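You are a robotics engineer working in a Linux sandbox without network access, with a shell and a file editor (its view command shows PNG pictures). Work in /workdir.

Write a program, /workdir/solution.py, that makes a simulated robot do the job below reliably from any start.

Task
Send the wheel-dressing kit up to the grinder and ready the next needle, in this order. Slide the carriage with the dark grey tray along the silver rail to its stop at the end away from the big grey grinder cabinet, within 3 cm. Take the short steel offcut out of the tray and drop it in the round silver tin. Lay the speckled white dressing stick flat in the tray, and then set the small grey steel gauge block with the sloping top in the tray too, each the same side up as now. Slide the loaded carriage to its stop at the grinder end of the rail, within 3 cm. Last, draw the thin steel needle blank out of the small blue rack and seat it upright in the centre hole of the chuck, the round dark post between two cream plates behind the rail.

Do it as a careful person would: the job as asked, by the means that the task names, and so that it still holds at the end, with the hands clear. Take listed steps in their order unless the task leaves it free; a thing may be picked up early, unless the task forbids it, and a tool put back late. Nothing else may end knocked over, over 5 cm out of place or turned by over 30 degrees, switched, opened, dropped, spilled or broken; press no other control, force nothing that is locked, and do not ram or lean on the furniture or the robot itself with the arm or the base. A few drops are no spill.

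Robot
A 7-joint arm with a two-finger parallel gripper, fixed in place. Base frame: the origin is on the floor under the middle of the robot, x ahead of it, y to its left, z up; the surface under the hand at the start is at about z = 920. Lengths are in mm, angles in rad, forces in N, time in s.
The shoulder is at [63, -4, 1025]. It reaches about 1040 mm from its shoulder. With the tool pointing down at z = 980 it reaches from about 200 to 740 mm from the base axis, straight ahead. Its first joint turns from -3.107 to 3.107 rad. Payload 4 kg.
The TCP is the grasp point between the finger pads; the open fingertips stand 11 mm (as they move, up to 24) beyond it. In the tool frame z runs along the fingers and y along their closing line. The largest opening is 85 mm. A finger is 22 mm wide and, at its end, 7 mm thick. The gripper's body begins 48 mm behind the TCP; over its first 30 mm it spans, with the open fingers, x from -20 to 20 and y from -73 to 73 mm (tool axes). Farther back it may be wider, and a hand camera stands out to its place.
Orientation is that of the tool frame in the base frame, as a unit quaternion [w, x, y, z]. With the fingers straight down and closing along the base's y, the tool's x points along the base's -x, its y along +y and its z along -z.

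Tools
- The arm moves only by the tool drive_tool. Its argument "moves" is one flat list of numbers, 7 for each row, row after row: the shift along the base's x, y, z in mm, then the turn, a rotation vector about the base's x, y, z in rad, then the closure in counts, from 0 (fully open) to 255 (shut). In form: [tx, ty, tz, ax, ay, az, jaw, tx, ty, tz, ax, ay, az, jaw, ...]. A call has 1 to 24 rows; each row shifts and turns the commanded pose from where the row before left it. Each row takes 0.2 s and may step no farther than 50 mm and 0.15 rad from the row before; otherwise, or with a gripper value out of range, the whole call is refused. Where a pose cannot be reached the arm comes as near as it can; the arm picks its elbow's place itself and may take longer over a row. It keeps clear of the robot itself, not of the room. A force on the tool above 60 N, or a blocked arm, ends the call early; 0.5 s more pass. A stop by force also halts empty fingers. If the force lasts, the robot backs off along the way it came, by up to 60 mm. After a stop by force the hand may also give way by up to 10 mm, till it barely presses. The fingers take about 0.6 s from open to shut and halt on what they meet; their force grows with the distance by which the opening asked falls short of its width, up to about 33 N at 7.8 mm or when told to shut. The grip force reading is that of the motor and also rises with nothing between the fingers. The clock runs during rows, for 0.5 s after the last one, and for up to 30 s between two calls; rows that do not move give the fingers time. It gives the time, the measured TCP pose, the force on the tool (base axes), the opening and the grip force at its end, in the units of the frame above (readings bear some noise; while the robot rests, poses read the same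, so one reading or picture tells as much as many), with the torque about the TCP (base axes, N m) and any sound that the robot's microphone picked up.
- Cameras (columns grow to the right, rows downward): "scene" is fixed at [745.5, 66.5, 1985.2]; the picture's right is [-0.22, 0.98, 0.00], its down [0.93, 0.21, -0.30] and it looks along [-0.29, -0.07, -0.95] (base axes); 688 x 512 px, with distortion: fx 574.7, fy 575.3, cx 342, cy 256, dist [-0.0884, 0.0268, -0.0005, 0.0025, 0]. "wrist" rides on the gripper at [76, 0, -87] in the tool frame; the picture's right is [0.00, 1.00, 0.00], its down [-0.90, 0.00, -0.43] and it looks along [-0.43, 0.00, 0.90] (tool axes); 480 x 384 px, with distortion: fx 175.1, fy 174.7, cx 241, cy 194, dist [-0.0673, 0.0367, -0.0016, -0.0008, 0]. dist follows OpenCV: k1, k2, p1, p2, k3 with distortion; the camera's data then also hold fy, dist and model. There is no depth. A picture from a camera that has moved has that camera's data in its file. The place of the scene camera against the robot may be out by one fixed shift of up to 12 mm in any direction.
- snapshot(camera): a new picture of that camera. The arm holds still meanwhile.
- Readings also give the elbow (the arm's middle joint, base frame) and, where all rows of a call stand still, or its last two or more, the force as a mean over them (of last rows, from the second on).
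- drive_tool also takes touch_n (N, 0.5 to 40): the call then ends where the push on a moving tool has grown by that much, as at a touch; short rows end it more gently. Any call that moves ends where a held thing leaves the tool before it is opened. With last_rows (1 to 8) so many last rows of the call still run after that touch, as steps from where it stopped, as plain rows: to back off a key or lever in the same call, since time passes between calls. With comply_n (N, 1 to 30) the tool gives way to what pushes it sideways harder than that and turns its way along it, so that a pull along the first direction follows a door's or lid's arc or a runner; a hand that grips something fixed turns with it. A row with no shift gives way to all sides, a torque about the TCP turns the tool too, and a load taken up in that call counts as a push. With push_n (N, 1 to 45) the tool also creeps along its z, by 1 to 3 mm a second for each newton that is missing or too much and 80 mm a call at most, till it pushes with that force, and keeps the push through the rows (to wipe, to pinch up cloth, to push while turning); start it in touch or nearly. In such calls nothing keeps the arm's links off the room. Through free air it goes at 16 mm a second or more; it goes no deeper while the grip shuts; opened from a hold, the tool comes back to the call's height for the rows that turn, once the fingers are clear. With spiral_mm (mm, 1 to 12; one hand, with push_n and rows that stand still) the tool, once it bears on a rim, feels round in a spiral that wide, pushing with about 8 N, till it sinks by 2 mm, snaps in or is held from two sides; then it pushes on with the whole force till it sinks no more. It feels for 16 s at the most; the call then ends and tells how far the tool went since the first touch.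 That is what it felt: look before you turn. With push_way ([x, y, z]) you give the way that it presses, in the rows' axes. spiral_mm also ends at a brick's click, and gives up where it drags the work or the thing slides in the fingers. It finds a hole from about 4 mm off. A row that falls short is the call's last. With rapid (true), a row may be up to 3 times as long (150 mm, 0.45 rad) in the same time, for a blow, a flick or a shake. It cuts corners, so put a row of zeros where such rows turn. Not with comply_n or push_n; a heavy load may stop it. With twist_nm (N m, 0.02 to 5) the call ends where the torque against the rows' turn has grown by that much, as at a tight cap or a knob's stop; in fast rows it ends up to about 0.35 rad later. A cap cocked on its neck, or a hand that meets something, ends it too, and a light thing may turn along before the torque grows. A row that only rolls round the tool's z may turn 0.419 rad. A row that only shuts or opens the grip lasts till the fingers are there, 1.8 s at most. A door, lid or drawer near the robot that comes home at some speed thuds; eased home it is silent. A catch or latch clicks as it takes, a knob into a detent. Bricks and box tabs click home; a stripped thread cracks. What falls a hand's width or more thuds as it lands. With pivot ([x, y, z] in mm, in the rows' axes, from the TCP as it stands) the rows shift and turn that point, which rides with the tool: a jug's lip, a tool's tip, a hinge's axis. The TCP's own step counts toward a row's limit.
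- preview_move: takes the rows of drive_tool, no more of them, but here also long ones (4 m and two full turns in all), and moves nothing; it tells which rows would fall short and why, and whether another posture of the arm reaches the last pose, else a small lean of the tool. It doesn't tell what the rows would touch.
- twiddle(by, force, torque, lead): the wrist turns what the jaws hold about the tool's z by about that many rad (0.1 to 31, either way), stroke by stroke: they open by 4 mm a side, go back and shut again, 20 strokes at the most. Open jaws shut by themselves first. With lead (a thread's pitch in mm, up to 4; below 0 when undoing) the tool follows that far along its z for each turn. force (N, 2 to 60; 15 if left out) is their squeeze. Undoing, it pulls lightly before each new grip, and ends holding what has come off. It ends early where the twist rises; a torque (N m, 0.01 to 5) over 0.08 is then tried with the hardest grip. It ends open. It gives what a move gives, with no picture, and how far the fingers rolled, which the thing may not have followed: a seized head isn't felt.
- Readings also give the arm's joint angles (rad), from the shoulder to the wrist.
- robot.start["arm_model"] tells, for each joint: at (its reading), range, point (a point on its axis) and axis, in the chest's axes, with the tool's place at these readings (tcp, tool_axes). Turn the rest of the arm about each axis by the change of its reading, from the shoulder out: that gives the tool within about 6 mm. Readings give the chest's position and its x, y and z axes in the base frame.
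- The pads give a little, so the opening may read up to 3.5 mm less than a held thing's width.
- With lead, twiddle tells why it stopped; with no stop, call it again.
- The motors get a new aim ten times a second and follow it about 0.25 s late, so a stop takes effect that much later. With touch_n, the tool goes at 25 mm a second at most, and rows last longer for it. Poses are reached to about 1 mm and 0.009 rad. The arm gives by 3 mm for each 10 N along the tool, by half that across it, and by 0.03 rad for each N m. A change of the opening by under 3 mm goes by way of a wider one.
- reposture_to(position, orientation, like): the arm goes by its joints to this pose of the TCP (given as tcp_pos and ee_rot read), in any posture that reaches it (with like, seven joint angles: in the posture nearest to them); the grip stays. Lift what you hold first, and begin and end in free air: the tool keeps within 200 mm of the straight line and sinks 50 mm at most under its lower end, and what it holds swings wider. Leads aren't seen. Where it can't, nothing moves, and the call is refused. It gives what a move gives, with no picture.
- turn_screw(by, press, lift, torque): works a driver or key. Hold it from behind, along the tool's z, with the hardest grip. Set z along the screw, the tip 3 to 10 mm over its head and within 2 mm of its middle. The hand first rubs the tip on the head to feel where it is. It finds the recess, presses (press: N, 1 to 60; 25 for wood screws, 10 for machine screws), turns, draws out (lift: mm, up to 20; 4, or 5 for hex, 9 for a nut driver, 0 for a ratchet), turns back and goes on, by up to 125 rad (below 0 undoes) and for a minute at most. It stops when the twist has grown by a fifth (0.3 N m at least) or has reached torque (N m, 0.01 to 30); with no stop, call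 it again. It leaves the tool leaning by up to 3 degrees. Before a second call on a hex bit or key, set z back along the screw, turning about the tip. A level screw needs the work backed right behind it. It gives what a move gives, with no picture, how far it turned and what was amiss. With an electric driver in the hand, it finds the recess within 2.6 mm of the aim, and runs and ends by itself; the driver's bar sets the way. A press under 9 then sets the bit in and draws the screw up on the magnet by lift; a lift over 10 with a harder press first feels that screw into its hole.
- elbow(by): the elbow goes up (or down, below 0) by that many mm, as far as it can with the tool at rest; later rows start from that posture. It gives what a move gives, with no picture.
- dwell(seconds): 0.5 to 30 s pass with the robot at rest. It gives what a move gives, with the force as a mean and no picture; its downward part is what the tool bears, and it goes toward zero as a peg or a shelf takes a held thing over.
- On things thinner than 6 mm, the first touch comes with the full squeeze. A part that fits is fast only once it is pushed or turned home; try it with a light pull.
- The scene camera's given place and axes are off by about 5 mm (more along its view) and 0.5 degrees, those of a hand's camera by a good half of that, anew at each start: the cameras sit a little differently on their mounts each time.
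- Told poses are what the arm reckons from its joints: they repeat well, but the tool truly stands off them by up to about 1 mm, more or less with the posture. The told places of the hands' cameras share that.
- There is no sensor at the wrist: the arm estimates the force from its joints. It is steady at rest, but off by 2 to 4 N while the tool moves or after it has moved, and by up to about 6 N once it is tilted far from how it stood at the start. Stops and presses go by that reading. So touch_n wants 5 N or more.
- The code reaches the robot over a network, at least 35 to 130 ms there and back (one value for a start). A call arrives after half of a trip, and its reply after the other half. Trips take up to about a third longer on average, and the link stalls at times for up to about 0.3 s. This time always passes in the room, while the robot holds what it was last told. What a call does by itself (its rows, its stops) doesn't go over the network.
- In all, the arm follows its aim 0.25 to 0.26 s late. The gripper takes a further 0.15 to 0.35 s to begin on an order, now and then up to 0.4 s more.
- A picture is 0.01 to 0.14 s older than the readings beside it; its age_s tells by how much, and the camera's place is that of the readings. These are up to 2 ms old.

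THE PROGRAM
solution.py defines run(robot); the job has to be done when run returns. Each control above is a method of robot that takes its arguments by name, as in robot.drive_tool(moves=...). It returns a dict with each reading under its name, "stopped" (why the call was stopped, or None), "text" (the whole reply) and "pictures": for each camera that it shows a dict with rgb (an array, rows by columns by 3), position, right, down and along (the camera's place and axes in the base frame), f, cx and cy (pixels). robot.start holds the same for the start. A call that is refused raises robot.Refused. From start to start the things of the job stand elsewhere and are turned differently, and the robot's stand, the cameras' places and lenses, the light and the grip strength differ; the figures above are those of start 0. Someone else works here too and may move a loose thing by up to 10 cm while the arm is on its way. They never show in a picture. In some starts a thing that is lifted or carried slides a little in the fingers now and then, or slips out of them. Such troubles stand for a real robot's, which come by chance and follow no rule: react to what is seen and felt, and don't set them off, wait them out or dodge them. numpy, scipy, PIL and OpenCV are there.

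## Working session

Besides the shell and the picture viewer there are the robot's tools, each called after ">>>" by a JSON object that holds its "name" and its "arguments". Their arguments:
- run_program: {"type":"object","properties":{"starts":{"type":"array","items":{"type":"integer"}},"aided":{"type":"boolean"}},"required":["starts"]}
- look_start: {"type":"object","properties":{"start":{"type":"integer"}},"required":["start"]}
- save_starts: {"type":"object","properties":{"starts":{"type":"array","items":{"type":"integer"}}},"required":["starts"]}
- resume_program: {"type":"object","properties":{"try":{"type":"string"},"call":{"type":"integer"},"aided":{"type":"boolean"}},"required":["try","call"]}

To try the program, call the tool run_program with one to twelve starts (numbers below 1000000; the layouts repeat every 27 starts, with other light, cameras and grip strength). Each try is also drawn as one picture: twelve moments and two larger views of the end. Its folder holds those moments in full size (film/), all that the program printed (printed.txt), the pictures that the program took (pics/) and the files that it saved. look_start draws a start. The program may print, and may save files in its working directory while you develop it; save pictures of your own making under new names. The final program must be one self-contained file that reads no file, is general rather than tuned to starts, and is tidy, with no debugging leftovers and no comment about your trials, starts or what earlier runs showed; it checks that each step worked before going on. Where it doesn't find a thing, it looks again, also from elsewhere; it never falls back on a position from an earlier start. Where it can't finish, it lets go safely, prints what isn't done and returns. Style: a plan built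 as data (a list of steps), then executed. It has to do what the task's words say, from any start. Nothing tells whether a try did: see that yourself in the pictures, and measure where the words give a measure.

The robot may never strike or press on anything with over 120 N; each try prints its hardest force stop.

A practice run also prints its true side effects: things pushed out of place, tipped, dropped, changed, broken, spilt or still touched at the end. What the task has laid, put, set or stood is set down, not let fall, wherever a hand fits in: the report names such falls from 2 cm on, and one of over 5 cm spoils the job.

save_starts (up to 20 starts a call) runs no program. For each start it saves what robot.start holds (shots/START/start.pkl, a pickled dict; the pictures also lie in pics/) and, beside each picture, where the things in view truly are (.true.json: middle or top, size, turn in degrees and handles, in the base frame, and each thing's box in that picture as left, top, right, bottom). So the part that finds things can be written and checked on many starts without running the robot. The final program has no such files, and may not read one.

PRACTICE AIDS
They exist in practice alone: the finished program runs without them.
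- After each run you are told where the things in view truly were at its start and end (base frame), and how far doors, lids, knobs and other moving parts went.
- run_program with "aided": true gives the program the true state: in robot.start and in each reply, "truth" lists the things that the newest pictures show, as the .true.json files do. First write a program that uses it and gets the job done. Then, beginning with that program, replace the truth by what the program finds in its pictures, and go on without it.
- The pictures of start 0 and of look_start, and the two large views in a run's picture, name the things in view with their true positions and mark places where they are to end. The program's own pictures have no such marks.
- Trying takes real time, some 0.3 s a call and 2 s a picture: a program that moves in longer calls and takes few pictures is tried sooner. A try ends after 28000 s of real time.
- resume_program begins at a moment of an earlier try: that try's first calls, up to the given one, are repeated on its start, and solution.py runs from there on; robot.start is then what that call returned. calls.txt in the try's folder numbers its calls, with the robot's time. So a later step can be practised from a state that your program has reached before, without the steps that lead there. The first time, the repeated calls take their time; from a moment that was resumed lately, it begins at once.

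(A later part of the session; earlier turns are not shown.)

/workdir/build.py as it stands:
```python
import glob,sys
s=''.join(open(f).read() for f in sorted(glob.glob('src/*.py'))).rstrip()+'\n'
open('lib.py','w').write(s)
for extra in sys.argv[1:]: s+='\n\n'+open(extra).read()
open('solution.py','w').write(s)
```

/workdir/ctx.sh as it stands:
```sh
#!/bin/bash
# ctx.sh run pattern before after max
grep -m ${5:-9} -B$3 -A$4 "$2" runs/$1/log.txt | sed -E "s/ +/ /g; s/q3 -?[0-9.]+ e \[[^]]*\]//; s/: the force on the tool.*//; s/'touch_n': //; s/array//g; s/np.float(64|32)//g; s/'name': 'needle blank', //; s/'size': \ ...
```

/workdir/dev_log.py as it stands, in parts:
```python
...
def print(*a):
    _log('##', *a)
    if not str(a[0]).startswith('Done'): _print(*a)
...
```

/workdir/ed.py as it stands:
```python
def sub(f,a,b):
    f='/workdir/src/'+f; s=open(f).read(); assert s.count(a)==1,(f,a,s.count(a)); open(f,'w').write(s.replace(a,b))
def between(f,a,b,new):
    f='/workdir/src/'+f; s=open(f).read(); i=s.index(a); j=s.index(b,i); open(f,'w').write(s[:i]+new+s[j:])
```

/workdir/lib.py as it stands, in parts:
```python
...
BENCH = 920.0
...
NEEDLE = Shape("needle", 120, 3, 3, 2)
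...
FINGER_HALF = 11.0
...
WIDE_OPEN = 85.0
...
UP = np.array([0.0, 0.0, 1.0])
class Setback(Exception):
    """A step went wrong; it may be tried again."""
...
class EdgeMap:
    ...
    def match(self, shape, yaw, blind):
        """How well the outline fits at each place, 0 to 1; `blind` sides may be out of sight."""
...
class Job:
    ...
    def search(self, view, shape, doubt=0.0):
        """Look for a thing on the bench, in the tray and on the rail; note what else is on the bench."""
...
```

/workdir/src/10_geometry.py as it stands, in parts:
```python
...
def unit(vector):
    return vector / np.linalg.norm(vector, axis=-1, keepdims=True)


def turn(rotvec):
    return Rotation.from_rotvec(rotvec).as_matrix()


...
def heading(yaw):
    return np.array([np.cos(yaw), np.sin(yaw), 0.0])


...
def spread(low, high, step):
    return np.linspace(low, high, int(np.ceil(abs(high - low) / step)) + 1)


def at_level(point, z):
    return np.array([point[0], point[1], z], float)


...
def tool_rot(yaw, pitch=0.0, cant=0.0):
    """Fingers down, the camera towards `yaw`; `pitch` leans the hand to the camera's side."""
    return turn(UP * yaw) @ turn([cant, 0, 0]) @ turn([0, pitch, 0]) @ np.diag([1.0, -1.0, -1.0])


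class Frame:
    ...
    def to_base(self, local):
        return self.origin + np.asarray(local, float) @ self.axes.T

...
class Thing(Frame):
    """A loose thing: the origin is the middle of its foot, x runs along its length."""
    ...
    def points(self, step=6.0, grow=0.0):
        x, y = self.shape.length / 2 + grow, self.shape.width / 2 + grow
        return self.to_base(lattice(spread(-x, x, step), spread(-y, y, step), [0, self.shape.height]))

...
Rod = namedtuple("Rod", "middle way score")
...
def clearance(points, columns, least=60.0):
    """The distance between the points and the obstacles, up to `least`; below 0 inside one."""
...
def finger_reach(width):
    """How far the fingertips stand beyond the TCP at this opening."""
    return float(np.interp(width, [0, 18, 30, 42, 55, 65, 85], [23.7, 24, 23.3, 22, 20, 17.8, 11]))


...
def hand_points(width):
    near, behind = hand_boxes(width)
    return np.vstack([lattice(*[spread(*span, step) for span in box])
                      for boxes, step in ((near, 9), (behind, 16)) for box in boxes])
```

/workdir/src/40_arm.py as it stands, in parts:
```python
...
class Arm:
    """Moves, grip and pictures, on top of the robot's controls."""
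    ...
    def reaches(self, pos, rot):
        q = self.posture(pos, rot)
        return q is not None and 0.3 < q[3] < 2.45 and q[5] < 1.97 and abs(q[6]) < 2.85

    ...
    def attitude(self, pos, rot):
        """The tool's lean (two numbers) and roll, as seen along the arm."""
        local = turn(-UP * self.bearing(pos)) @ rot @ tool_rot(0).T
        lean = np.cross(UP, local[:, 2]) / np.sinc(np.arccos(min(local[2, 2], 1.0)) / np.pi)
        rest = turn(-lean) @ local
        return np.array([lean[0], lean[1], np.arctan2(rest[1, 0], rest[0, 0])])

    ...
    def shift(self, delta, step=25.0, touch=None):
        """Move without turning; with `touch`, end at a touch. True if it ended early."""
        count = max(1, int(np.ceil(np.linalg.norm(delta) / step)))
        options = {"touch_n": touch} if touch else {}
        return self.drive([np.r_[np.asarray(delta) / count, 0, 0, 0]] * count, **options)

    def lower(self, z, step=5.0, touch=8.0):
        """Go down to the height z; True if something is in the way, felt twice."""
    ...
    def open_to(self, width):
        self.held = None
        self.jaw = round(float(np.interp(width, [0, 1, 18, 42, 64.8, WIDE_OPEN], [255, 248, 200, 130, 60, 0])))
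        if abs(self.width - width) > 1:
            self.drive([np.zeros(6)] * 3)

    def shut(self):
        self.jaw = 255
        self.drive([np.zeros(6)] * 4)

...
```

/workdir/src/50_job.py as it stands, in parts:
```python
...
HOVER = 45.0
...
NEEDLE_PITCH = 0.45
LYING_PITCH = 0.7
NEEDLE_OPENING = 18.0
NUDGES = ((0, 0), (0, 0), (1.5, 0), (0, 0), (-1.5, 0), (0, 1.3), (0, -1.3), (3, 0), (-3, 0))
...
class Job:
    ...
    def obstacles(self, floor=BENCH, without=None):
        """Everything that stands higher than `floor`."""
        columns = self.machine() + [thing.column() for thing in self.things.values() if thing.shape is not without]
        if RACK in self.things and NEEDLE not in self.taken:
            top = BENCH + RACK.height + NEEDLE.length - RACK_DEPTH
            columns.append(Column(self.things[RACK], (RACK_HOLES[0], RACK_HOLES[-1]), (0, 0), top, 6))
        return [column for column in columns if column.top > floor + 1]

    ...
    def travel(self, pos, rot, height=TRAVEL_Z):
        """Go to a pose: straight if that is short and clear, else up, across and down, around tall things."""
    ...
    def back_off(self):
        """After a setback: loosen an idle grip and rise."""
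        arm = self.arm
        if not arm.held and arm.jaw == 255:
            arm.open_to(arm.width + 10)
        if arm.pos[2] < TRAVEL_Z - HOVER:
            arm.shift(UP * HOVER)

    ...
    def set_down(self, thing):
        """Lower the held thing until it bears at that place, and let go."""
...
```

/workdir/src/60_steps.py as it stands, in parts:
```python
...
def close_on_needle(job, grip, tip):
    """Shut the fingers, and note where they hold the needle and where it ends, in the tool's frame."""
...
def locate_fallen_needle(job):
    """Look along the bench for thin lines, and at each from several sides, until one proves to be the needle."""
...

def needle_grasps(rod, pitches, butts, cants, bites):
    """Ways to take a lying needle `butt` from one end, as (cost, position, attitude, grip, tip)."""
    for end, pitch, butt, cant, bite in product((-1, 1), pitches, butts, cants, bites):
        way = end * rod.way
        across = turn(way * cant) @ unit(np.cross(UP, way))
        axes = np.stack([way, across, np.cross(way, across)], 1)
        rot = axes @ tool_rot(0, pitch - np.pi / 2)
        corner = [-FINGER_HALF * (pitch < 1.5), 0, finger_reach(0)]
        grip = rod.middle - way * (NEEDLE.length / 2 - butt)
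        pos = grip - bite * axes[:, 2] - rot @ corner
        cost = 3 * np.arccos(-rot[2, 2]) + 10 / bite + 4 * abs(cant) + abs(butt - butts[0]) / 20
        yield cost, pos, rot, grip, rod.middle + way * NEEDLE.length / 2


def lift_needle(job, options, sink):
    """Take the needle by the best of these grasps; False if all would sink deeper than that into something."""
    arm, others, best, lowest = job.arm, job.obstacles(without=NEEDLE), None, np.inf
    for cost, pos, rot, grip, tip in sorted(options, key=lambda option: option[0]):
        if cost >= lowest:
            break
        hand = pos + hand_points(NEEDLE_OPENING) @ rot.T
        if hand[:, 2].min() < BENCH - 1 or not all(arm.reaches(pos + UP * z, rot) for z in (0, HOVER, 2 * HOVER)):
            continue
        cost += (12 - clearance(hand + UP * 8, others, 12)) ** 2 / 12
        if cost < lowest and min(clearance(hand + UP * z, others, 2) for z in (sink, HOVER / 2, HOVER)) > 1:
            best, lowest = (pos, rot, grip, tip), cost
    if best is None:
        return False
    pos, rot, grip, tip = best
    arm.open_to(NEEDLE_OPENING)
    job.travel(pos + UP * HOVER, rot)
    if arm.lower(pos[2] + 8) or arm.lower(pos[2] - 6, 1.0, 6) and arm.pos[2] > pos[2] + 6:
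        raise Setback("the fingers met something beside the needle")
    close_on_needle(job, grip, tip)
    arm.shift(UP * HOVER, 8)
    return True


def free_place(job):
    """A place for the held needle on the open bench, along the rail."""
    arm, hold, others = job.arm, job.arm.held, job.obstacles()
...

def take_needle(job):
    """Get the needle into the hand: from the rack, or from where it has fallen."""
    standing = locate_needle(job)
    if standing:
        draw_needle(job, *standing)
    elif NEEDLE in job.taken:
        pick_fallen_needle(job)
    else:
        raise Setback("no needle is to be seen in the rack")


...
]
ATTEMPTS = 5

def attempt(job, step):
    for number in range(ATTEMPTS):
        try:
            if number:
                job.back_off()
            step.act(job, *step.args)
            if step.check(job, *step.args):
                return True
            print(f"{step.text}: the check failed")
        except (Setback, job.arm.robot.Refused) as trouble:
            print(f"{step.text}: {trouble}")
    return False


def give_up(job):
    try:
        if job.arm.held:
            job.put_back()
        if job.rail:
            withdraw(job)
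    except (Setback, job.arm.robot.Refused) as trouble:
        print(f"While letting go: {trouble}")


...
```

```bash
cd /workdir && cat > t11.py <<'E'
import glob,re,sys
for run in sorted(glob.glob('runs/'+sys.argv[1])):
    L=open(run+'/log.txt').read().splitlines(); z=None
    for i,l in enumerate(L):
        if 'fit_needle' in l: z=re.search(r"'centre': \[.*?, .*?, (.*?)\]",l)[1]; k=i
        m=re.match(r'(\d+) drive 4 \[0. 0. 0.\] 255.* p \[.*?, .*?, (.*?)\] F \[.*?, .*?, (.*?)\] w (\S+)',l)
        if m and z and i-k<25 and ' 200 ' in L[i-1]:
            b=re.search(r' p \[.*?, .*?, (.*?)\] F \[.*?, .*?, (.*?)\]',L[i-1])
            print(run[5:],m[1],'needle z',z,'z',b[1],m[2],'F',b[2],m[3],'w',m[4],L[i+1][20:60], 'LOST' if 'left the tool' in L[i+2] else '')
E
python3 t11.py '01[789]*'; ./ctx.sh 019_start32 "fit_needle" 0 0; cat runs/019_start32/calls.txt | sed -n '178,180p' | cut -c1-300
```

```text
017_start30 64 needle z 922.0 z 946.0 946.0 F 2.8 2.0 w 3.1 None tip [50.04  0.92 70.81]  
017_start32 95 needle z 947.0 z 969.1 969.0 F 2.0 1.8 w 3.1 None tip [75.16  1.26 36.34]  
017_start34 68 needle z 964.0 z 994.9 994.9 F -0.3 -0.6 w 0.0 n the chuck: the fingers did not close o 
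017_start34 106 needle z 964.0 z 993.4 993.4 F -0.4 -0.8 w 0.0 n the chuck: the fingers did not close o 
017_start37 63 needle z 958.0 z 980.1 980.1 F -0.9 -1.0 w 3.3 None tip [45.55  0.35 73.68]  
018_start31 67 needle z 967.0 z 974.9 975.0 F 0.3 0.1 w 2.8 None tip [21.41 -0.05 10.34]  
018_start31 89 needle z 922.0 z 944.2 944.2 F 1.2 0.4 w 3.1 None tip [44.61 -0.92 87.66]  
018_start32 67 needle z 964.0 z 973.5 973.5 F 1.5 1.3 w 2.8 None tip [21.21  0.39 12.62]  
018_start33 67 needle z 967.0 z 972.9 973.0 F -1.2 -1.3 w 2.9 None tip [6.11 0.02 8.36]  
018_start33 127 needle z 922.0 z 944.4 944.5 F 2.7 2.8 w 3.2 None tip [44.64 -0.01 88.48]  
018_start34 68 needle z 922.0 z 943.6 943.7 F -0.4 -1.2 w 3.2 None tip [51.19  0.08 95.75]  
018_start36 74 needle z 932.0 z 944.9 944.9 F 1.2 0.4 w 2.8 None tip [48.83  0.05 21.22]  
018_start36 114 needle z 922.0 z 944.4 944.3 F 0.7 -0.3 w 3.2 None tip [44.74  0.29 88.5 ]  
018_start38 67 needle z 967.0 z 973.4 974.0 F 1.8 1.3 w 2.9 None tip [20.65 -0.33 11.44]  
018_start38 88 needle z 922.0 z 944.0 944.0 F 4.0 3.0 w 3.1 None tip [45.18 -0.87 88.21]  
019_start32 70 needle z 945.0 z 963.5 963.6 F 1.1 0.8 w 2.8 None tip [76.5   0.09 37.74]  LOST
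019_start32 109 needle z 945.0 z 961.5 961.5 F 0.0 0.0 w 3.1 None tip [58.75 -0.73 45.75]  
019_start32 134 needle z 922.0 z 944.1 944.2 F 1.2 0.5 w 2.8 None tip [59.94 -1.   23.03]  
019_start32 178 needle z 922.0 z 943.9 946.4 F 0.2 3.2 w 0.0 n the chuck: the fingers did not close o LOST
019_start39 71 needle z 930.0 z 944.1 944.1 F 1.6 -0.2 w 3.3 None tip [48.32 -0.25 23.24]  
019_start39 98 needle z 922.0 z 944.0 944.1 F 1.6 0.5 w 3.3 None tip [44.82 -0.31 88.27]  
019_start40 75 needle z 922.0 z 943.7 943.7 F 1.4 0.8 w 3.1 None tip [ 57.49  -0.12 102.67]  
019_start41 70 needle z 922.0 z 944.0 946.5 F 2.4 6.4 w 0.0 n the chuck: the fingers did not close o 
019_start41 110 needle z 922.0 z 944.1 946.4 F -0.2 4.3 w 0.0 n the chuck: the fingers did not close o 
019_start41 150 needle z 922.0 z 943.9 946.4 F 1.3 7.0 w 0.0 n the chuck: the fingers did not close o 
019_start42 71 needle z 931.0 z 944.3 944.7 F 1.9 3.2 w 2.8 None tip [49.81  0.07 20.66]  
019_start42 95 needle z 922.0 z 944.4 944.4 F 0.1 -0.2 w 0.0 n the chuck: the fingers did not close o 
019_start42 139 needle z 922.0 z 944.0 944.0 F 1.7 1.4 w 3.2 None tip [44.19 -0.75 88.17]  
 fit_needle Rod(middle=([511.53, 122.93, 942.71]), way=([ 0.92, -0.12, 0.38]), score=(0.8278567)) {'centre': [512.0, 123.0, 945.0], 'yaw': -100.0, 'tilt': 67, 'foot_top_z': [920.0, 969.0]}
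--
 fit_needle Rod(middle=([514.8 , 122.82, 942.36]), way=([ 0.88, -0.11, 0.47]), score=(0.8064812)) {'centre': [513.0, 123.0, 945.0], 'yaw': -100.0, 'tilt': 67, 'foot_top_z': [920.0, 970.0]}
--
 fit_needle Rod(middle=([425.8 , 245.38, 922.57]), way=([0.01, 1. , 0.01]), score=(0.911622)) {'centre': [427.0, 244.0, 922.0], 'yaw': -180.0, 'tilt': 90, 'foot_top_z': [920.0, 923.0]}
--
 fit_needle Rod(middle=([423.14, 256.57, 922.01]), way=([0.22, 0.97, 0.03]), score=(0.91009504)) {'centre': [424.0, 256.0, 922.0], 'yaw': 168.0, 'tilt': 90, 'foot_top_z': [920.0, 923.0]}
178 263.6 s drive_tool
179 264.6 s drive_tool
```

```bash
cd /workdir && cat > e1.py <<'E'
from ed import *
between('60_steps.py','def needle_grasps(','def take_needle','''def needle_grasps(rod, pitches, butts, cants, bites):
    """Ways to take a lying needle with the fingers' corners, as (cost, position, attitude, grip, tip)."""
    for end, pitch, butt, cant, bite in product((-1, 1), pitches, butts, cants, bites):
        way = end * rod.way
        across = turn(way * cant) @ unit(np.cross(UP, way))
        axes = np.stack([way, across, np.cross(way, across)], 1)
        rot = axes @ tool_rot(0, pitch - np.pi / 2)
        grip = rod.middle - way * (NEEDLE.length / 2 - butt)
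        pos = grip - bite * axes[:, 2] - rot @ [-FINGER_HALF, 0, finger_reach(0)]
        cost = 2 * np.arccos(-rot[2, 2]) + 4 * abs(pitch - pitches[0]) + abs(butt - butts[0]) / 20
        yield cost + 4 * abs(cant) + 10 / bite, pos, rot, grip, rod.middle + way * NEEDLE.length / 2


def best_needle_grasp(job, options, sink):
    """The best of these grasps, or None if the hand would sink deeper than that into something in all."""
    others, best, lowest = job.obstacles(), None, np.inf
    for cost, pos, rot, grip, tip in sorted(options, key=lambda option: option[0]):
        if cost >= lowest:
            break
        hand = pos + hand_points(NEEDLE_OPENING) @ rot.T
        if hand[:, 2].min() < BENCH - 1 or not all(job.arm.reaches(pos + UP * z, rot) for z in (0, 2 * HOVER)):
            continue
        cost += (12 - clearance(hand + UP * 8, others, 12)) ** 2 / 12
        if cost < lowest and min(clearance(hand + UP * z, others, 2) for z in (sink, HOVER / 2, HOVER)) > 1:
            best, lowest = (pos, rot, grip, tip), cost
    return best


def working_grasp(job, rod):
    """A grasp near one end of a needle that lies flat, with the other end in the camera's view; or None."""
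    return best_needle_grasp(job, needle_grasps(rod, (0.7, 0.85), (35, 25, 15), [0], [NEEDLE.width / 2]), -6)


def any_grasp(job, rod):
    options = needle_grasps(rod, (1.15, 1.0, 0.8), (60, 45, 75, 30, 90, 14, 106), spread(-0.5, 0.5, 0.25), (1.5, 4, 7))
    return best_needle_grasp(job, options, 5)


def flat_needle(middle, way):
    return Rod(at_level(middle, BENCH + NEEDLE.width / 2), unit(at_level(way, 0)), 1.0)


def lift_needle(job, pos, rot, grip, tip):
    arm = job.arm
    arm.open_to(NEEDLE_OPENING)
    job.travel(pos + UP * HOVER, rot)
    arm.lower(pos[2] + 8) or arm.lower(pos[2] - 6, 1.0, 6)
    if arm.pos[2] > pos[2] + 6:
        raise Setback("the fingers met something beside the needle")
    close_on_needle(job, grip, tip)
    arm.shift(UP * HOVER, 8)


def free_place(job):
    """A place for the held needle on the open bench, where it can be taken with a working grasp."""
    arm, hold, others = job.arm, job.arm.held, job.obstacles()

    def cost(place):
        pos, rot = place.to_base(hold.pos), place.axes @ hold.rot
        turning = np.linalg.norm(arm.attitude(pos, rot) - arm.attitude(arm.pos, arm.rot))
        fit = arm.reaches(pos, rot) and working_grasp(job, flat_needle(place.origin, heading(place.yaw)))
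        return not fit, np.linalg.norm(pos - arm.pos) / 20 + turning - clearance(place.points(30), others, 70)

    return min((Thing(NEEDLE, job.rail.to_base([-160, y, BENCH]), job.rail.yaw + side * np.pi / 2)
                for y in range(-300, 251, 25) for side in (-1, 1)), key=cost)


def pick_fallen_needle(job):
    """Take the needle with a working grasp; where it lies awkwardly, lay it on the open bench first."""
    for _ in range(3):
        rod = locate_fallen_needle(job)
        if rod.middle[2] < BENCH + 7:
            rod = flat_needle(rod.middle, rod.way)
            grasp = working_grasp(job, rod)
            if grasp:
                return lift_needle(job, *grasp)
        grasp = any_grasp(job, rod)
        if grasp is None:
            raise Setback("the hand does not fit around the needle")
        lift_needle(job, *grasp)
        job.set_down(free_place(job))
        job.arm.lost_at = job.things.pop(NEEDLE).origin
    raise Setback("the needle does not come to lie flat and free")


''')
sub('50_job.py','LYING_PITCH = 0.7\n','')
sub('60_steps.py','ATTEMPTS = 5','ATTEMPTS = 8')
sub('60_steps.py','''    try:
        if job.arm.held:
''','''    try:
        job.back_off()
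        if job.arm.held:
''')
E
python3 e1.py; python3 build.py dev_log.py; cat slips.py | head -30; for r in $(grep -l "slipped" runs/0[01][0-6]_*/log.txt | cut -d/ -f2); do echo == $r; ./ctx.sh $r "left the tool" 2 0 3| grep -v "^--" | cut -c1-150; done 2>/dev/null | tail -50
```

```text
import glob,re,sys
# list every carry: the calls from closing to opening or slipping
for f in sorted(glob.glob('runs/0[01]*_start*/log.txt')):
    if not any(f.startswith('runs/'+a) for a in sys.argv[1:]): continue
    out=[];cur=None;last=None
    for l in open(f):
        m=re.match(r'(\d+) (\w+) (\d+) \[(.*?)\] (\d+) .*?t ([\d.]+) p \[(.*?)\] F \[.*?\] w ([\d.]+)(.*)',l)
        if not m: continue
        import numpy as np
        n,rows,jaw,t,p,w=int(m[1]),int(m[3]),int(m[5]),float(m[6]),np.array(eval(m[7])),float(m[8])
        if m[2]=='elbow': jaw=255 if cur else 0
        if cur is None and jaw==255 and w>1: cur=dict(w=w,t=t,p=p,d=0,n=n)
        elif cur:
            d0=cur['d']; cur['d']+=np.linalg.norm(p-last[1])
            if jaw!=255: out.append('%.0f(%.0fs %.0fmm)'%(cur['w'],t-cur['t'],cur['d'])); cur=None
            elif w<cur['w']*0.5: out.append('%.0f SLIP[%d: %.1f-%.1fs %.0f-%.0fmm]'%(cur['w'],n,last[0]-cur['t'],t-cur['t'],d0,cur['d'])); cur=None
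        last=(t,p)
    if any('SLIP' in o for o in out): print(f.split('/')[1],' '.join(out))
    else: print(f.split('/')[1],len(out))
== 012_start2
55 drive 4 [0. 0. 0.] 255 [581.6, 230.4, 1008.4] F [-0.2, 0.9, 2.3] w 4.9 q3 -0.024 
56 drive 4 [ 0. 0. 45.] 255 [580.6, 229.7, 1053.2] F [0.5, -0.6, 1.2] w 4.9 q3 -0.026 
57 drive 24 [-190.4 -426.2 51.8] 255 [442.8, -79.8, 1104.8] F [-1.3, 0.7, -0.1] w 0.0 q3 0.143 stopped in row 20: the held thing left the tool; the co
== 012_start4
97 drive 4 [0. 0. 0.] 255 [572.2, 269.7, 1010.0] F [-1.0, 0.7, 1.8] w 24.7 q3 -0.293 
98 drive 4 [ 0. 0. 45.] 255 [572.4, 269.1, 1054.5] F [-0.9, 0.1, -0.8] w 24.7 q3 -0.293 
99 drive 6 [-0. -0.1 50.5] 255 [572.0, 270.0, 1105.3] F [0.3, 0.1, 1.1] w 0.0 q3 -0.286 stopped in row 6: the held thing left the tool; the commande
== 013_start6
96 drive 4 [0. 0. 0.] 255 [473.5, 544.3, 950.2] F [2.2, 0.2, -0.3] w 31.4 q3 0.01 
97 drive 2 [ 0. 0. 20.] 255 [473.4, 545.0, 970.4] F [1.5, 0.5, -0.6] w 21.1 q3 0.01 
98 drive 24 [ 119.4 -402.3 134.6] 255 [473.7, 545.3, 971.4] F [2.0, -0.1, 0.8] w 0.0 q3 0.009 stopped in row 1: the held thing left the tool; the comm
== 014_start10
== 014_start2
70 drive 2 [ 0. 0. 45.] 255 [475.4, 153.0, 1011.0] F [0.2, 0.6, 1.4] w 2.8 q3 0.702 
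## seat the needle in the chuck: the arm cannot hold the needle plumb there
71 drive 2 [ 0.4 -0.4 -20. ] 255 [475.7, 151.9, 992.6] F [-0.4, 1.6, 0.4] w 0.0 q3 0.695 stopped in row 2: the held thing left the tool; the commande 
== 014_start8
== 014_start9
== 015_start15
== 016_start21
37 drive 4 [0. 0. 0.] 255 [630.2, 184.0, 1010.9] F [-0.1, 0.1, 1.1] w 4.7 q3 0.178 
38 drive 2 [ 0. 0. 20.] 255 [629.8, 184.3, 1030.0] F [-0.5, 1.1, -2.5] w 4.7 q3 0.178 
39 drive 24 [-105. -335.1 10.5] 255 [526.5, -67.7, 1041.1] F [-0.9, 2.4, -0.7] w 0.0 q3 0.187 stopped in row 22: the held thing left the tool; the com
== 016_start22
71 drive 4 [0. 0. 0.] 255 [324.9, 138.8, 946.6] F [0.1, -0.4, 0.3] w 30.0 q3 -0.241 
72 drive 2 [ 0. 0. 20.] 255 [325.6, 138.4, 966.2] F [-0.3, -0.1, -4.0] w 30.0 q3 -0.241 
73 drive 20 [264.9 30.8 82.8] 255 [461.2, 164.8, 1049.1] F [0.3, 0.0, -1.6] w 0.0 q3 -0.12 stopped in row 14: the held thing left the tool; the comman
125 drive 4 [0. 0. 0.] 255 [364.4, 17.4, 1002.1] F [0.2, -2.3, 0.8] w 3.1 q3 -0.361 
126 drive 7 [ 3.5 -1.4 48.9] 255 [368.1, 16.0, 1051.4] F [-0.2, -2.2, 0.1] w 3.1 q3 -0.293 
127 drive 15 [119.2 189.7 83.6] 255 [487.0, 206.6, 1134.5] F [-0.3, -1.3, 0.5] w 0.0 q3 -0.599 stopped in row 15: the held thing left the tool; the co
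== 016_start26
153 drive 4 [0. 0. 0.] 255 [541.8, 241.7, 946.4] F [1.0, -1.0, 4.6] w 2.9 q3 -0.333 
154 drive 2 [ 0. 0. 20.] 255 [541.9, 241.7, 966.5] F [-0.6, -0.7, 2.7] w 2.9 q3 -0.328 
155 drive 17 [-120.3 -8.3 190.5] 255 [446.9, 236.2, 1116.7] F [0.1, 0.1, 0.8] w 0.0 q3 -0.401 stopped in row 14: the held thing left the tool; the com
```

```bash
cd /workdir && cat > dev_drop2.py <<'E'
PLAN = PLAN[:5] + PLAN[7:]
ATTEMPTS = 3
_drive = Arm.drive; _once = []
def _drive2(s, steps, **k):
    if s.held and s.held.shape not in _once and np.linalg.norm(np.sum(steps, 0)[:2]) > 60:
        _once.append(s.held.shape); rng = np.random.default_rng(len(_once) + int(s.robot.start['pictures']['wrist']['f'] * 100))
        n = rng.integers(1, min(len(steps) - 3, 19)); steps = steps[:n + 5]
        jaw = round(float(np.interp(s.width + 6, [0, 1, 18, 42, 64.8, WIDE_OPEN], [255, 248, 200, 130, 60, 0])))
        s.reading = s.robot.drive_tool(moves=[float(v) for i, st in enumerate(steps[:24]) for v in (*st, 255 if i < n else jaw)])
        print('DROP', s.held.shape.name, s.pos); s.shut()
    return _drive(s, steps, **k)
Arm.drive = _drive2
_att = attempt
def attempt(job, step):
    if not _att(job, step): print('FAILED', step.text); job.back_off()
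    return True
E
python3 build.py dev_log.py dev_drop2.py
```

```text
(no output)
```

>>> {"name": "run_program", "arguments": {"starts": [43,44,45,46,47,48], "aided": true}}

```text
start 43: the program ran to its end; ended at 309 s after 149 calls; force stops 0; side effects: none; picture: runs/020_start43/film.png
truly, at the start (base frame, mm): shuttle carriage middle [583.0, -100.0, 978.0], slid to 250.0 (shut 0.0, open 600.0); steel offcut middle [580.0, -120.0, 986.0], turned 0.0 degrees; scrap tin middle [342.0, -146.0, 945.0], turned 21.0 degrees; white dressing stick middle [374.0, 254.0, 932.0], turned -13.0 degrees; shuttle tray top [581.0, -100.0, 984.0], turned -90.0 degrees; angle gauge block middle [312.0, 425.0, 932.0], turned 171.0 degrees; needle blank middle [366.0, 61.0, 986.0], turned -90.0 degrees; index chuck bore top [685.0, 167.0, 1000.0], turned -90.0 degrees; blue needle rack middle [400.0, 63.0, 942.0], turned 0.0 degrees; needle pallet middle [710.0, -21.0, 1176.0], turned -91.0 degrees; needle pallet middle [711.0, -22.0, 1196.0], turned -90.0 degrees; needle pallet middle [711.0, -23.0, 1155.0], turned -90.0 degrees; needle pallet middle [710.0, -22.0, 1135.0], turned -90.0 degrees; needle pallet middle [711.0, -21.0, 1114.0], turned -91.0 degrees; needle pallet middle [710.0, -23.0, 1094.0], turned -90.0 degrees; needle pallet middle [711.0, -22.0, 1073.0], turned -90.0 degrees
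truly, at the end (base frame, mm): shuttle carriage middle [583.0, 250.0, 978.0], slid to 600.0 (shut 0.0, open 600.0); steel offcut middle [458.0, 49.0, 922.0], turned -165.0 degrees; scrap tin middle [342.0, -146.0, 945.0], turned 21.0 degrees; white dressing stick middle [561.0, 273.0, 996.0], turned -90.0 degrees; shuttle tray top [581.0, 250.0, 984.0], turned -90.0 degrees; angle gauge block middle [591.0, 172.0, 996.0], turned 91.0 degrees; needle blank middle [366.0, 61.0, 986.0], turned -90.0 degrees; index chuck bore top [685.0, 167.0, 1000.0], turned -90.0 degrees; blue needle rack middle [400.0, 63.0, 942.0], turned 0.0 degrees; index chuck middle [685.0, 167.0, 1006.0], turned to 0.0 degrees (shut 0.0, open 240.0); needle pallet middle [710.0, -21.0, 1176.0], turned -91.0 degrees; needle pallet middle [710.0, -22.0, 1135.0], turned -90.0 degrees; needle pallet middle [711.0, -23.0, 1155.0], turned -90.0 degrees; needle pallet middle [711.0, -22.0, 1196.0], turned -90.0 degrees; needle pallet middle [711.0, -21.0, 1114.0], turned -91.0 degrees; needle pallet middle [710.0, -23.0, 1094.0], turned -90.0 degrees
truly, parts that move: shuttle carriage slides from 0 (shut) to 600 (open) mm: 250 at the start, 250 to 600 on the way, 600 at the end; index chuck turns from 0 (shut) to 240 (open) degrees: 0 at the start, 0 to 0 on the way, 0 at the end; white index wheel turns from 0 (shut) to 240 (open) degrees: 0 at the start, 0 to 0 on the way, 0 at the end; speed switch turns from 0 (shut) to 90 (open) degrees: 0 at the start, 0 to 0 on the way, 0 at the end; mode switch turns from 0 (shut) to 90 (open) degrees: 0 at the start, 0 to 0 on the way, 0 at the end; start button slides from 0 (shut) to 4 (open) mm: -0 at the start, -0 to -0 on the way, -0 at the end; coolant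 switch turns from 0 (shut) to 90 (open) degrees: 0 at the start, 0 to 0 on the way, 0 at the end; stop button slides from 0 (shut) to 4 (open) mm: -0 at the start, -0 to -0 on the way, -0 at the end
DROP offcut [ 408.8  -40.6 1083.2]
drop the offcut in the tin: the offcut slipped out of the fingers
drop the offcut in the tin: the hand does not fit around the offcut
drop the offcut in the tin: the hand does not fit around the offcut
FAILED drop the offcut in the tin
DROP dressing stick [ 482.2  273.3 1038.6]
lay the dressing stick in the tray: the dressing stick slipped out of the fingers
DROP gauge block [ 481.3  171.2 1049.4]
set the gauge block in the tray: the gauge block slipped out of the fingers

start 44: the program ran to its end; ended at 381 s after 179 calls; force stops 0; side effects: gauge tipped; gauge was dropped, not set down; angle gauge block was let fall 8 cm into its place; picture: runs/020_start44/film.png
truly, at the start (base frame, mm): shuttle carriage middle [583.0, -100.0, 978.0], slid to 250.0 (shut 0.0, open 600.0); steel offcut middle [580.0, -120.0, 986.0], turned 0.0 degrees; scrap tin middle [478.0, -133.0, 945.0], turned 24.0 degrees; white dressing stick middle [446.0, 448.0, 932.0], turned -77.0 degrees; shuttle tray top [581.0, -100.0, 984.0], turned -90.0 degrees; angle gauge block middle [459.0, 591.0, 932.0], turned 3.0 degrees; needle blank middle [406.0, 98.0, 986.0], turned -90.0 degrees; index chuck bore top [685.0, 167.0, 1000.0], turned -90.0 degrees; blue needle rack middle [440.0, 100.0, 942.0], turned 0.0 degrees; index chuck middle [685.0, 167.0, 1006.0], turned to 0.0 degrees (shut 0.0, open 240.0); white index wheel middle [654.0, 368.0, 975.0], turned to 0.0 degrees (shut 0.0, open 240.0); needle pallet middle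 [710.0, -21.0, 1176.0], turned -91.0 degrees; needle pallet middle [711.0, -22.0, 1196.0], turned -90.0 degrees; needle pallet middle [711.0, -23.0, 1155.0], turned -90.0 degrees; needle pallet middle [710.0, -22.0, 1135.0], turned -90.0 degrees; needle pallet middle [711.0, -21.0, 1114.0], turned -91.0 degrees
truly, at the end (base frame, mm): shuttle carriage middle [583.0, 250.0, 978.0], slid to 600.0 (shut 0.0, open 600.0); steel offcut middle [486.0, 159.0, 923.0], turned 0.0 degrees; scrap tin middle [478.0, -133.0, 945.0], turned 24.0 degrees; white dressing stick middle [561.0, 274.0, 996.0], turned -90.0 degrees; shuttle tray top [581.0, 250.0, 984.0], turned -90.0 degrees; angle gauge block middle [488.0, 389.0, 950.0], turned -72.0 degrees; needle blank middle [406.0, 98.0, 986.0], turned -90.0 degrees; index chuck bore top [685.0, 167.0, 1000.0], turned -90.0 degrees; blue needle rack middle [440.0, 100.0, 942.0], turned 0.0 degrees; index chuck middle [685.0, 167.0, 1006.0], turned to 0.0 degrees (shut 0.0, open 240.0); needle pallet middle [710.0, -21.0, 1176.0], turned -91.0 degrees; needle pallet middle [710.0, -22.0, 1135.0], turned -90.0 degrees; needle pallet middle [711.0, -23.0, 1155.0], turned -90.0 degrees; needle pallet middle [711.0, -22.0, 1196.0], turned -90.0 degrees; needle pallet middle [711.0, -21.0, 1114.0], turned -91.0 degrees; needle pallet middle [710.0, -23.0, 1094.0], turned -90.0 degrees
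truly, parts that move: shuttle carriage slides from 0 (shut) to 600 (open) mm: 250 at the start, 250 to 600 on the way, 600 at the end; index chuck turns from 0 (shut) to 240 (open) degrees: 0 at the start, 0 to 0 on the way, 0 at the end; white index wheel turns from 0 (shut) to 240 (open) degrees: 0 at the start, 0 to 0 on the way, 0 at the end; speed switch turns from 0 (shut) to 90 (open) degrees: 0 at the start, 0 to 0 on the way, 0 at the end; mode switch turns from 0 (shut) to 90 (open) degrees: 0 at the start, 0 to 0 on the way, 0 at the end; start button slides from 0 (shut) to 4 (open) mm: -0 at the start, -0 to -0 on the way, -0 at the end; coolant switch turns from 0 (shut) to 90 (open) degrees: 0 at the start, 0 to 0 on the way, 0 at the end; stop button slides from 0 (shut) to 4 (open) mm: -0 at the start, -0 to -0 on the way, -0 at the end
DROP offcut [ 495.2  -62.4 1040.7]
drop the offcut in the tin: the offcut slipped out of the fingers
drop the offcut in the tin: the hand does not fit around the offcut
drop the offcut in the tin: the hand does not fit around the offcut
FAILED drop the offcut in the tin
DROP dressing stick [ 501.1  273.5 1038.6]
lay the dressing stick in the tray: the dressing stick slipped out of the fingers
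DROP gauge block [ 475.3  285.6 1051.7]
set the gauge block in the tray: the gauge block slipped out of the fingers
set the gauge block in the tray: the gauge block is nowhere to be seen
set the gauge block in the tray: the gauge block is nowhere to be seen
FAILED set the gauge block in the tray

start 45: the program ran to its end; ended at 475 s after 221 calls; force stops 0; side effects: scrap tin was pushed out of place; scrap tin is still touched; picture: runs/020_start45/film.png
truly, at the start (base frame, mm): shuttle carriage middle [583.0, -100.0, 978.0], slid to 250.0 (shut 0.0, open 600.0); steel offcut middle [580.0, -120.0, 986.0], turned 0.0 degrees; scrap tin middle [398.0, -315.0, 945.0], turned 50.0 degrees; white dressing stick middle [374.0, 405.0, 932.0], turned 62.0 degrees; shuttle tray top [581.0, -100.0, 984.0], turned -90.0 degrees; angle gauge block middle [467.0, 328.0, 932.0], turned -109.0 degrees; needle blank middle [366.0, 21.0, 986.0], turned -90.0 degrees; index chuck bore top [685.0, 167.0, 1000.0], turned -90.0 degrees; blue needle rack middle [400.0, 23.0, 942.0], turned 0.0 degrees; white index wheel middle [654.0, 368.0, 975.0], turned to 0.0 degrees (shut 0.0, open 240.0); index chuck middle [685.0, 167.0, 1006.0], turned to 0.0 degrees (shut 0.0, open 240.0); banded card pack middle [402.0, 645.0, 957.0], turned -90.0 degrees
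truly, at the end (base frame, mm): shuttle carriage middle [583.0, 250.0, 978.0], slid to 600.0 (shut 0.0, open 600.0); steel offcut middle [364.0, 175.0, 1127.0], turned -19.0 degrees; scrap tin middle [386.0, 167.0, 1146.0], turned 45.0 degrees; white dressing stick middle [374.0, 405.0, 932.0], turned 62.0 degrees; shuttle tray top [581.0, 250.0, 984.0], turned -90.0 degrees; angle gauge block middle [467.0, 328.0, 932.0], turned -109.0 degrees; needle blank middle [366.0, 21.0, 986.0], turned -90.0 degrees; index chuck bore top [685.0, 167.0, 1000.0], turned -90.0 degrees; blue needle rack middle [400.0, 23.0, 942.0], turned 0.0 degrees; index chuck middle [685.0, 167.0, 1006.0], turned to 0.0 degrees (shut 0.0, open 240.0); needle pallet middle [710.0, -21.0, 1176.0], turned -91.0 degrees; needle pallet middle [710.0, -22.0, 1135.0], turned -90.0 degrees; needle pallet middle [711.0, -23.0, 1155.0], turned -90.0 degrees; needle pallet middle [711.0, -22.0, 1196.0], turned -90.0 degrees; needle pallet middle [711.0, -21.0, 1114.0], turned -91.0 degrees; needle pallet middle [710.0, -23.0, 1094.0], turned -90.0 degrees
truly, parts that move: shuttle carriage slides from 0 (shut) to 600 (open) mm: 250 at the start, 250 to 600 on the way, 600 at the end; white index wheel turns from 0 (shut) to 240 (open) degrees: 0 at the start, 0 to 0 on the way, 0 at the end; index chuck turns from 0 (shut) to 240 (open) degrees: 0 at the start, 0 to 0 on the way, 0 at the end; speed switch turns from 0 (shut) to 90 (open) degrees: 0 at the start, 0 to 0 on the way, 0 at the end; mode switch turns from 0 (shut) to 90 (open) degrees: 0 at the start, 0 to 0 on the way, 0 at the end; start button slides from 0 (shut) to 4 (open) mm: -0 at the start, -0 to -0 on the way, -0 at the end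; coolant switch turns from 0 (shut) to 90 (open) degrees: 0 at the start, 0 to 0 on the way, 0 at the end; lamp switch turns from 0 (shut) to 90 (open) degrees: 90 at the start, 90 to 90 on the way, 90 at the end
DROP offcut [ 466.5 -108.6 1040.8]
drop the offcut in the tin: the offcut slipped out of the fingers
drop the offcut in the tin: the offcut slipped out of the fingers
drop the offcut in the tin: the check failed
FAILED drop the offcut in the tin
lay the dressing stick in the tray: the fingers met something beside the dressing stick
lay the dressing stick in the tray: the fingers met something beside the dressing stick
lay the dressing stick in the tray: the fingers met something beside the dressing stick
FAILED lay the dressing stick in the tray
set the gauge block in the tray: the fingers met something beside the gauge block
set the gauge block in the tray: the fingers met something beside the gauge block
set the gauge block in the tray: the fingers met something beside the gauge block
FAILED set the gauge block in the tray

start 46: the program ran to its end; ended at 366 s after 164 calls; force stops 0; side effects: none; picture: runs/020_start46/film.png
truly, at the start (base frame, mm): shuttle carriage middle [583.0, -50.0, 978.0], slid to 250.0 (shut 0.0, open 600.0); steel offcut middle [580.0, -70.0, 986.0], turned 0.0 degrees; scrap tin middle [348.0, 69.0, 945.0], turned 72.0 degrees; white dressing stick middle [322.0, 359.0, 932.0], turned 136.0 degrees; shuttle tray top [581.0, -50.0, 984.0], turned -90.0 degrees; angle gauge block middle [365.0, 484.0, 932.0], turned -111.0 degrees; needle blank middle [366.0, 208.0, 986.0], turned -90.0 degrees; index chuck bore top [685.0, 217.0, 1000.0], turned -90.0 degrees; blue needle rack middle [400.0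, 210.0, 942.0], turned 0.0 degrees; needle pallet middle [710.0, 29.0, 1176.0], turned -91.0 degrees; needle pallet middle [711.0, 28.0, 1196.0], turned -90.0 degrees; needle pallet middle [711.0, 29.0, 1114.0], turned -91.0 degrees; needle pallet middle [711.0, 28.0, 1073.0], turned -90.0 degrees; needle pallet middle [710.0, 29.0, 1053.0], turned -91.0 degrees; needle pallet middle [711.0, 27.0, 1033.0], turned -90.0 degrees; needle pallet middle [710.0, 28.0, 1012.0], turned -90.0 degrees
truly, at the end (base frame, mm): shuttle carriage middle [583.0, 300.0, 978.0], slid to 600.0 (shut 0.0, open 600.0); steel offcut middle [347.0, 74.0, 927.0], turned -166.0 degrees; scrap tin middle [348.0, 69.0, 945.0], turned 72.0 degrees; white dressing stick middle [560.0, 324.0, 996.0], turned 90.0 degrees; shuttle tray top [581.0, 300.0, 984.0], turned -90.0 degrees; angle gauge block middle [591.0, 222.0, 996.0], turned 90.0 degrees; needle blank middle [366.0, 208.0, 986.0], turned -90.0 degrees; index chuck bore top [685.0, 217.0, 1000.0], turned -90.0 degrees; blue needle rack middle [400.0, 210.0, 942.0], turned 0.0 degrees; index chuck middle [685.0, 217.0, 1006.0], turned to 0.0 degrees (shut 0.0, open 240.0); needle pallet middle [710.0, 29.0, 1176.0], turned -91.0 degrees; needle pallet middle [710.0, 28.0, 1135.0], turned -90.0 degrees; needle pallet middle [711.0, 27.0, 1155.0], turned -90.0 degrees; needle pallet middle [711.0, 28.0, 1196.0], turned -90.0 degrees; needle pallet middle [711.0, 29.0, 1114.0], turned -91.0 degrees; white index wheel middle [654.0, 418.0, 975.0], turned to 0.0 degrees (shut 0.0, open 240.0)
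truly, parts that move: shuttle carriage slides from 0 (shut) to 600 (open) mm: 250 at the start, 250 to 600 on the way, 600 at the end; index chuck turns from 0 (shut) to 240 (open) degrees: 0 at the start, 0 to 0 on the way, 0 at the end; white index wheel turns from 0 (shut) to 240 (open) degrees: 0 at the start, 0 to 0 on the way, 0 at the end; speed switch turns from 0 (shut) to 90 (open) degrees: 0 at the start, 0 to 0 on the way, 0 at the end; mode switch turns from 0 (shut) to 90 (open) degrees: 0 at the start, 0 to 0 on the way, 0 at the end; coolant switch turns from 0 (shut) to 90 (open) degrees: 0 at the start, 0 to 0 on the way, 0 at the end; start button slides from 0 (shut) to 4 (open) mm: -0 at the start, -0 to -0 on the way, -0 at the end; stop button slides from 0 (shut) to 4 (open) mm: -0 at the start, -0 to -0 on the way, -0 at the end
DROP offcut [ 383.1  102.  1050.9]
drop the offcut in the tin: the offcut slipped out of the fingers
DROP dressing stick [ 501.1  323.1 1039.4]
lay the dressing stick in the tray: the dressing stick slipped out of the fingers
DROP gauge block [ 534.4  251.9 1049. ]
set the gauge block in the tray: the gauge block slipped out of the fingers

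start 47: the program ran to its end; ended at 634 s after 276 calls; force stops 0; side effects: gauge tipped; gauge was dropped, not set down; angle gauge block was let fall 10 cm into its place; picture: runs/020_start47/film.png
truly, at the start (base frame, mm): shuttle carriage middle [583.0, -50.0, 978.0], slid to 250.0 (shut 0.0, open 600.0); steel offcut middle [580.0, -70.0, 986.0], turned 0.0 degrees; scrap tin middle [487.0, 39.0, 945.0], turned -65.0 degrees; white dressing stick middle [443.0, 329.0, 932.0], turned -22.0 degrees; shuttle tray top [581.0, -50.0, 984.0], turned -90.0 degrees; angle gauge block middle [390.0, 506.0, 932.0], turned -180.0 degrees; needle blank middle [420.0, 148.0, 986.0], turned -90.0 degrees; index chuck bore top [685.0, 217.0, 1000.0], turned -90.0 degrees; blue needle rack middle [454.0, 150.0, 942.0], turned 0.0 degrees; needle pallet middle [710.0, 29.0, 1176.0], turned -91.0 degrees; needle pallet middle [711.0, 28.0, 1196.0], turned -90.0 degrees; needle pallet middle [711.0, 27.0, 1155.0], turned -90.0 degrees; needle pallet middle [710.0, 28.0, 1135.0], turned -90.0 degrees; needle pallet middle [711.0, 29.0, 1114.0], turned -91.0 degrees; needle pallet middle [710.0, 27.0, 1094.0], turned -90.0 degrees; needle pallet middle [711.0, 28.0, 1073.0], turned -90.0 degrees
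truly, at the end (base frame, mm): shuttle carriage middle [583.0, 300.0, 978.0], slid to 600.0 (shut 0.0, open 600.0); steel offcut middle [506.0, 184.0, 923.0], turned 2.0 degrees; scrap tin middle [487.0, 39.0, 945.0], turned -65.0 degrees; white dressing stick middle [560.0, 317.0, 996.0], turned -90.0 degrees; shuttle tray top [581.0, 300.0, 984.0], turned -90.0 degrees; angle gauge block middle [461.0, 261.0, 935.0], turned 38.0 degrees; needle blank middle [420.0, 148.0, 986.0], turned -90.0 degrees; index chuck bore top [685.0, 217.0, 1000.0], turned -90.0 degrees; blue needle rack middle [454.0, 150.0, 942.0], turned 0.0 degrees; index chuck middle [685.0, 217.0, 1006.0], turned to 0.0 degrees (shut 0.0, open 240.0); needle pallet middle [710.0, 29.0, 1176.0], turned -91.0 degrees; needle pallet middle [710.0, 28.0, 1135.0], turned -90.0 degrees; needle pallet middle [711.0, 27.0, 1155.0], turned -90.0 degrees; needle pallet middle [711.0, 28.0, 1196.0], turned -90.0 degrees; needle pallet middle [711.0, 29.0, 1114.0], turned -91.0 degrees; needle pallet middle [710.0, 27.0, 1094.0], turned -90.0 degrees
truly, parts that move: shuttle carriage slides from 0 (shut) to 600 (open) mm: 250 at the start, 250 to 600 on the way, 600 at the end; index chuck turns from 0 (shut) to 240 (open) degrees: 0 at the start, 0 to 0 on the way, 0 at the end; white index wheel turns from 0 (shut) to 240 (open) degrees: 0 at the start, 0 to 0 on the way, 0 at the end; speed switch turns from 0 (shut) to 90 (open) degrees: 0 at the start, 0 to 0 on the way, 0 at the end; mode switch turns from 0 (shut) to 90 (open) degrees: 0 at the start, 0 to 0 on the way, 0 at the end; coolant switch turns from 0 (shut) to 90 (open) degrees: 0 at the start, 0 to 0 on the way, 0 at the end
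DROP offcut [ 502.6   82.8 1083.2]
drop the offcut in the tin: the offcut slipped out of the fingers
drop the offcut in the tin: the offcut is nowhere to be seen
drop the offcut in the tin: the offcut is nowhere to be seen
FAILED drop the offcut in the tin
DROP dressing stick [ 480.5  322.5 1037.9]
lay the dressing stick in the tray: the dressing stick slipped out of the fingers
DROP gauge block [ 480.4  214.8 1049. ]
set the gauge block in the tray: the gauge block slipped out of the fingers
set the gauge block in the tray: the gauge block is nowhere to be seen
set the gauge block in the tray: the gauge block is nowhere to be seen
FAILED set the gauge block in the tray

start 48: the program ran to its end; ended at 589 s after 258 calls; force stops 0; side effects: none; picture: runs/020_start48/film.png
truly, at the start (base frame, mm): shuttle carriage middle [633.0, -150.0, 978.0], slid to 250.0 (shut 0.0, open 600.0); steel offcut middle [630.0, -170.0, 986.0], turned 0.0 degrees; scrap tin middle [519.0, -350.0, 945.0], turned -78.0 degrees; white dressing stick middle [334.0, 312.0, 932.0], turned -92.0 degrees; shuttle tray top [631.0, -150.0, 984.0], turned -90.0 degrees; angle gauge block middle [527.0, 413.0, 932.0], turned 7.0 degrees; needle blank middle [416.0, 18.0, 986.0], turned -90.0 degrees; index chuck bore top [735.0, 117.0, 1000.0], turned -90.0 degrees; blue needle rack middle [450.0, 20.0, 942.0], turned 0.0 degrees; needle pallet middle [761.0, -72.0, 1196.0], turned -90.0 degrees; needle pallet middle [760.0, -71.0, 1176.0], turned -91.0 degrees; needle pallet middle [760.0, -72.0, 1135.0], turned -90.0 degrees; needle pallet middle [761.0, -71.0, 1114.0], turned -91.0 degrees; needle pallet middle [760.0, -73.0, 1094.0], turned -90.0 degrees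; needle pallet middle [761.0, -72.0, 1073.0], turned -90.0 degrees; needle pallet middle [760.0, -71.0, 1053.0], turned -91.0 degrees
truly, at the end (base frame, mm): shuttle carriage middle [633.0, 200.0, 978.0], slid to 600.0 (shut 0.0, open 600.0); steel offcut middle [584.0, 122.0, 987.0], turned 1.0 degrees; scrap tin middle [519.0, -350.0, 945.0], turned -78.0 degrees; white dressing stick middle [610.0, 224.0, 996.0], turned -90.0 degrees; shuttle tray top [631.0, 200.0, 984.0], turned -90.0 degrees; angle gauge block middle [650.0, 135.0, 996.0], turned -180.0 degrees; needle blank middle [416.0, 18.0, 986.0], turned -90.0 degrees; index chuck bore top [735.0, 117.0, 1000.0], turned -90.0 degrees; blue needle rack middle [450.0, 20.0, 942.0], turned 0.0 degrees; index chuck middle [735.0, 117.0, 1006.0], turned to 0.0 degrees (shut 0.0, open 240.0); needle pallet middle [760.0, -71.0, 1176.0], turned -91.0 degrees; needle pallet middle [760.0, -72.0, 1135.0], turned -90.0 degrees; needle pallet middle [761.0, -72.0, 1196.0], turned -90.0 degrees; needle pallet middle [761.0, -71.0, 1114.0], turned -91.0 degrees; needle pallet middle [760.0, -73.0, 1094.0], turned -90.0 degrees; white index wheel middle [704.0, 318.0, 975.0], turned to 0.0 degrees (shut 0.0, open 240.0)
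truly, parts that move: shuttle carriage slides from 0 (shut) to 600 (open) mm: 250 at the start, 250 to 600 on the way, 600 at the end; index chuck turns from 0 (shut) to 240 (open) degrees: 0 at the start, 0 to 0 on the way, 0 at the end; speed switch turns from 0 (shut) to 90 (open) degrees: 0 at the start, 0 to 0 on the way, 0 at the end; white index wheel turns from 0 (shut) to 240 (open) degrees: 0 at the start, 0 to 0 on the way, 0 at the end; mode switch turns from 0 (shut) to 90 (open) degrees: 0 at the start, 0 to 0 on the way, 0 at the end; start button slides from 0 (shut) to 4 (open) mm: -0 at the start, -0 to -0 on the way, -0 at the end; stop button slides from 0 (shut) to 4 (open) mm: -0 at the start, -0 to -0 on the way, -0 at the end; coolant switch turns from 0 (shut) to 90 (open) degrees: 0 at the start, 0 to 0 on the way, 0 at the end
DROP offcut [ 612.    90.5 1041. ]
drop the offcut in the tin: the offcut slipped out of the fingers
drop the offcut in the tin: the offcut is nowhere to be seen
drop the offcut in the tin: the offcut is nowhere to be seen
FAILED drop the offcut in the tin
DROP dressing stick [ 549.6  224.9 1038.8]
lay the dressing stick in the tray: the dressing stick slipped out of the fingers
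lay the dressing stick in the tray: the dressing stick slipped out of the fingers
DROP gauge block [ 529.5  150.4 1040.1]
set the gauge block in the tray: the gauge block slipped out of the fingers
```

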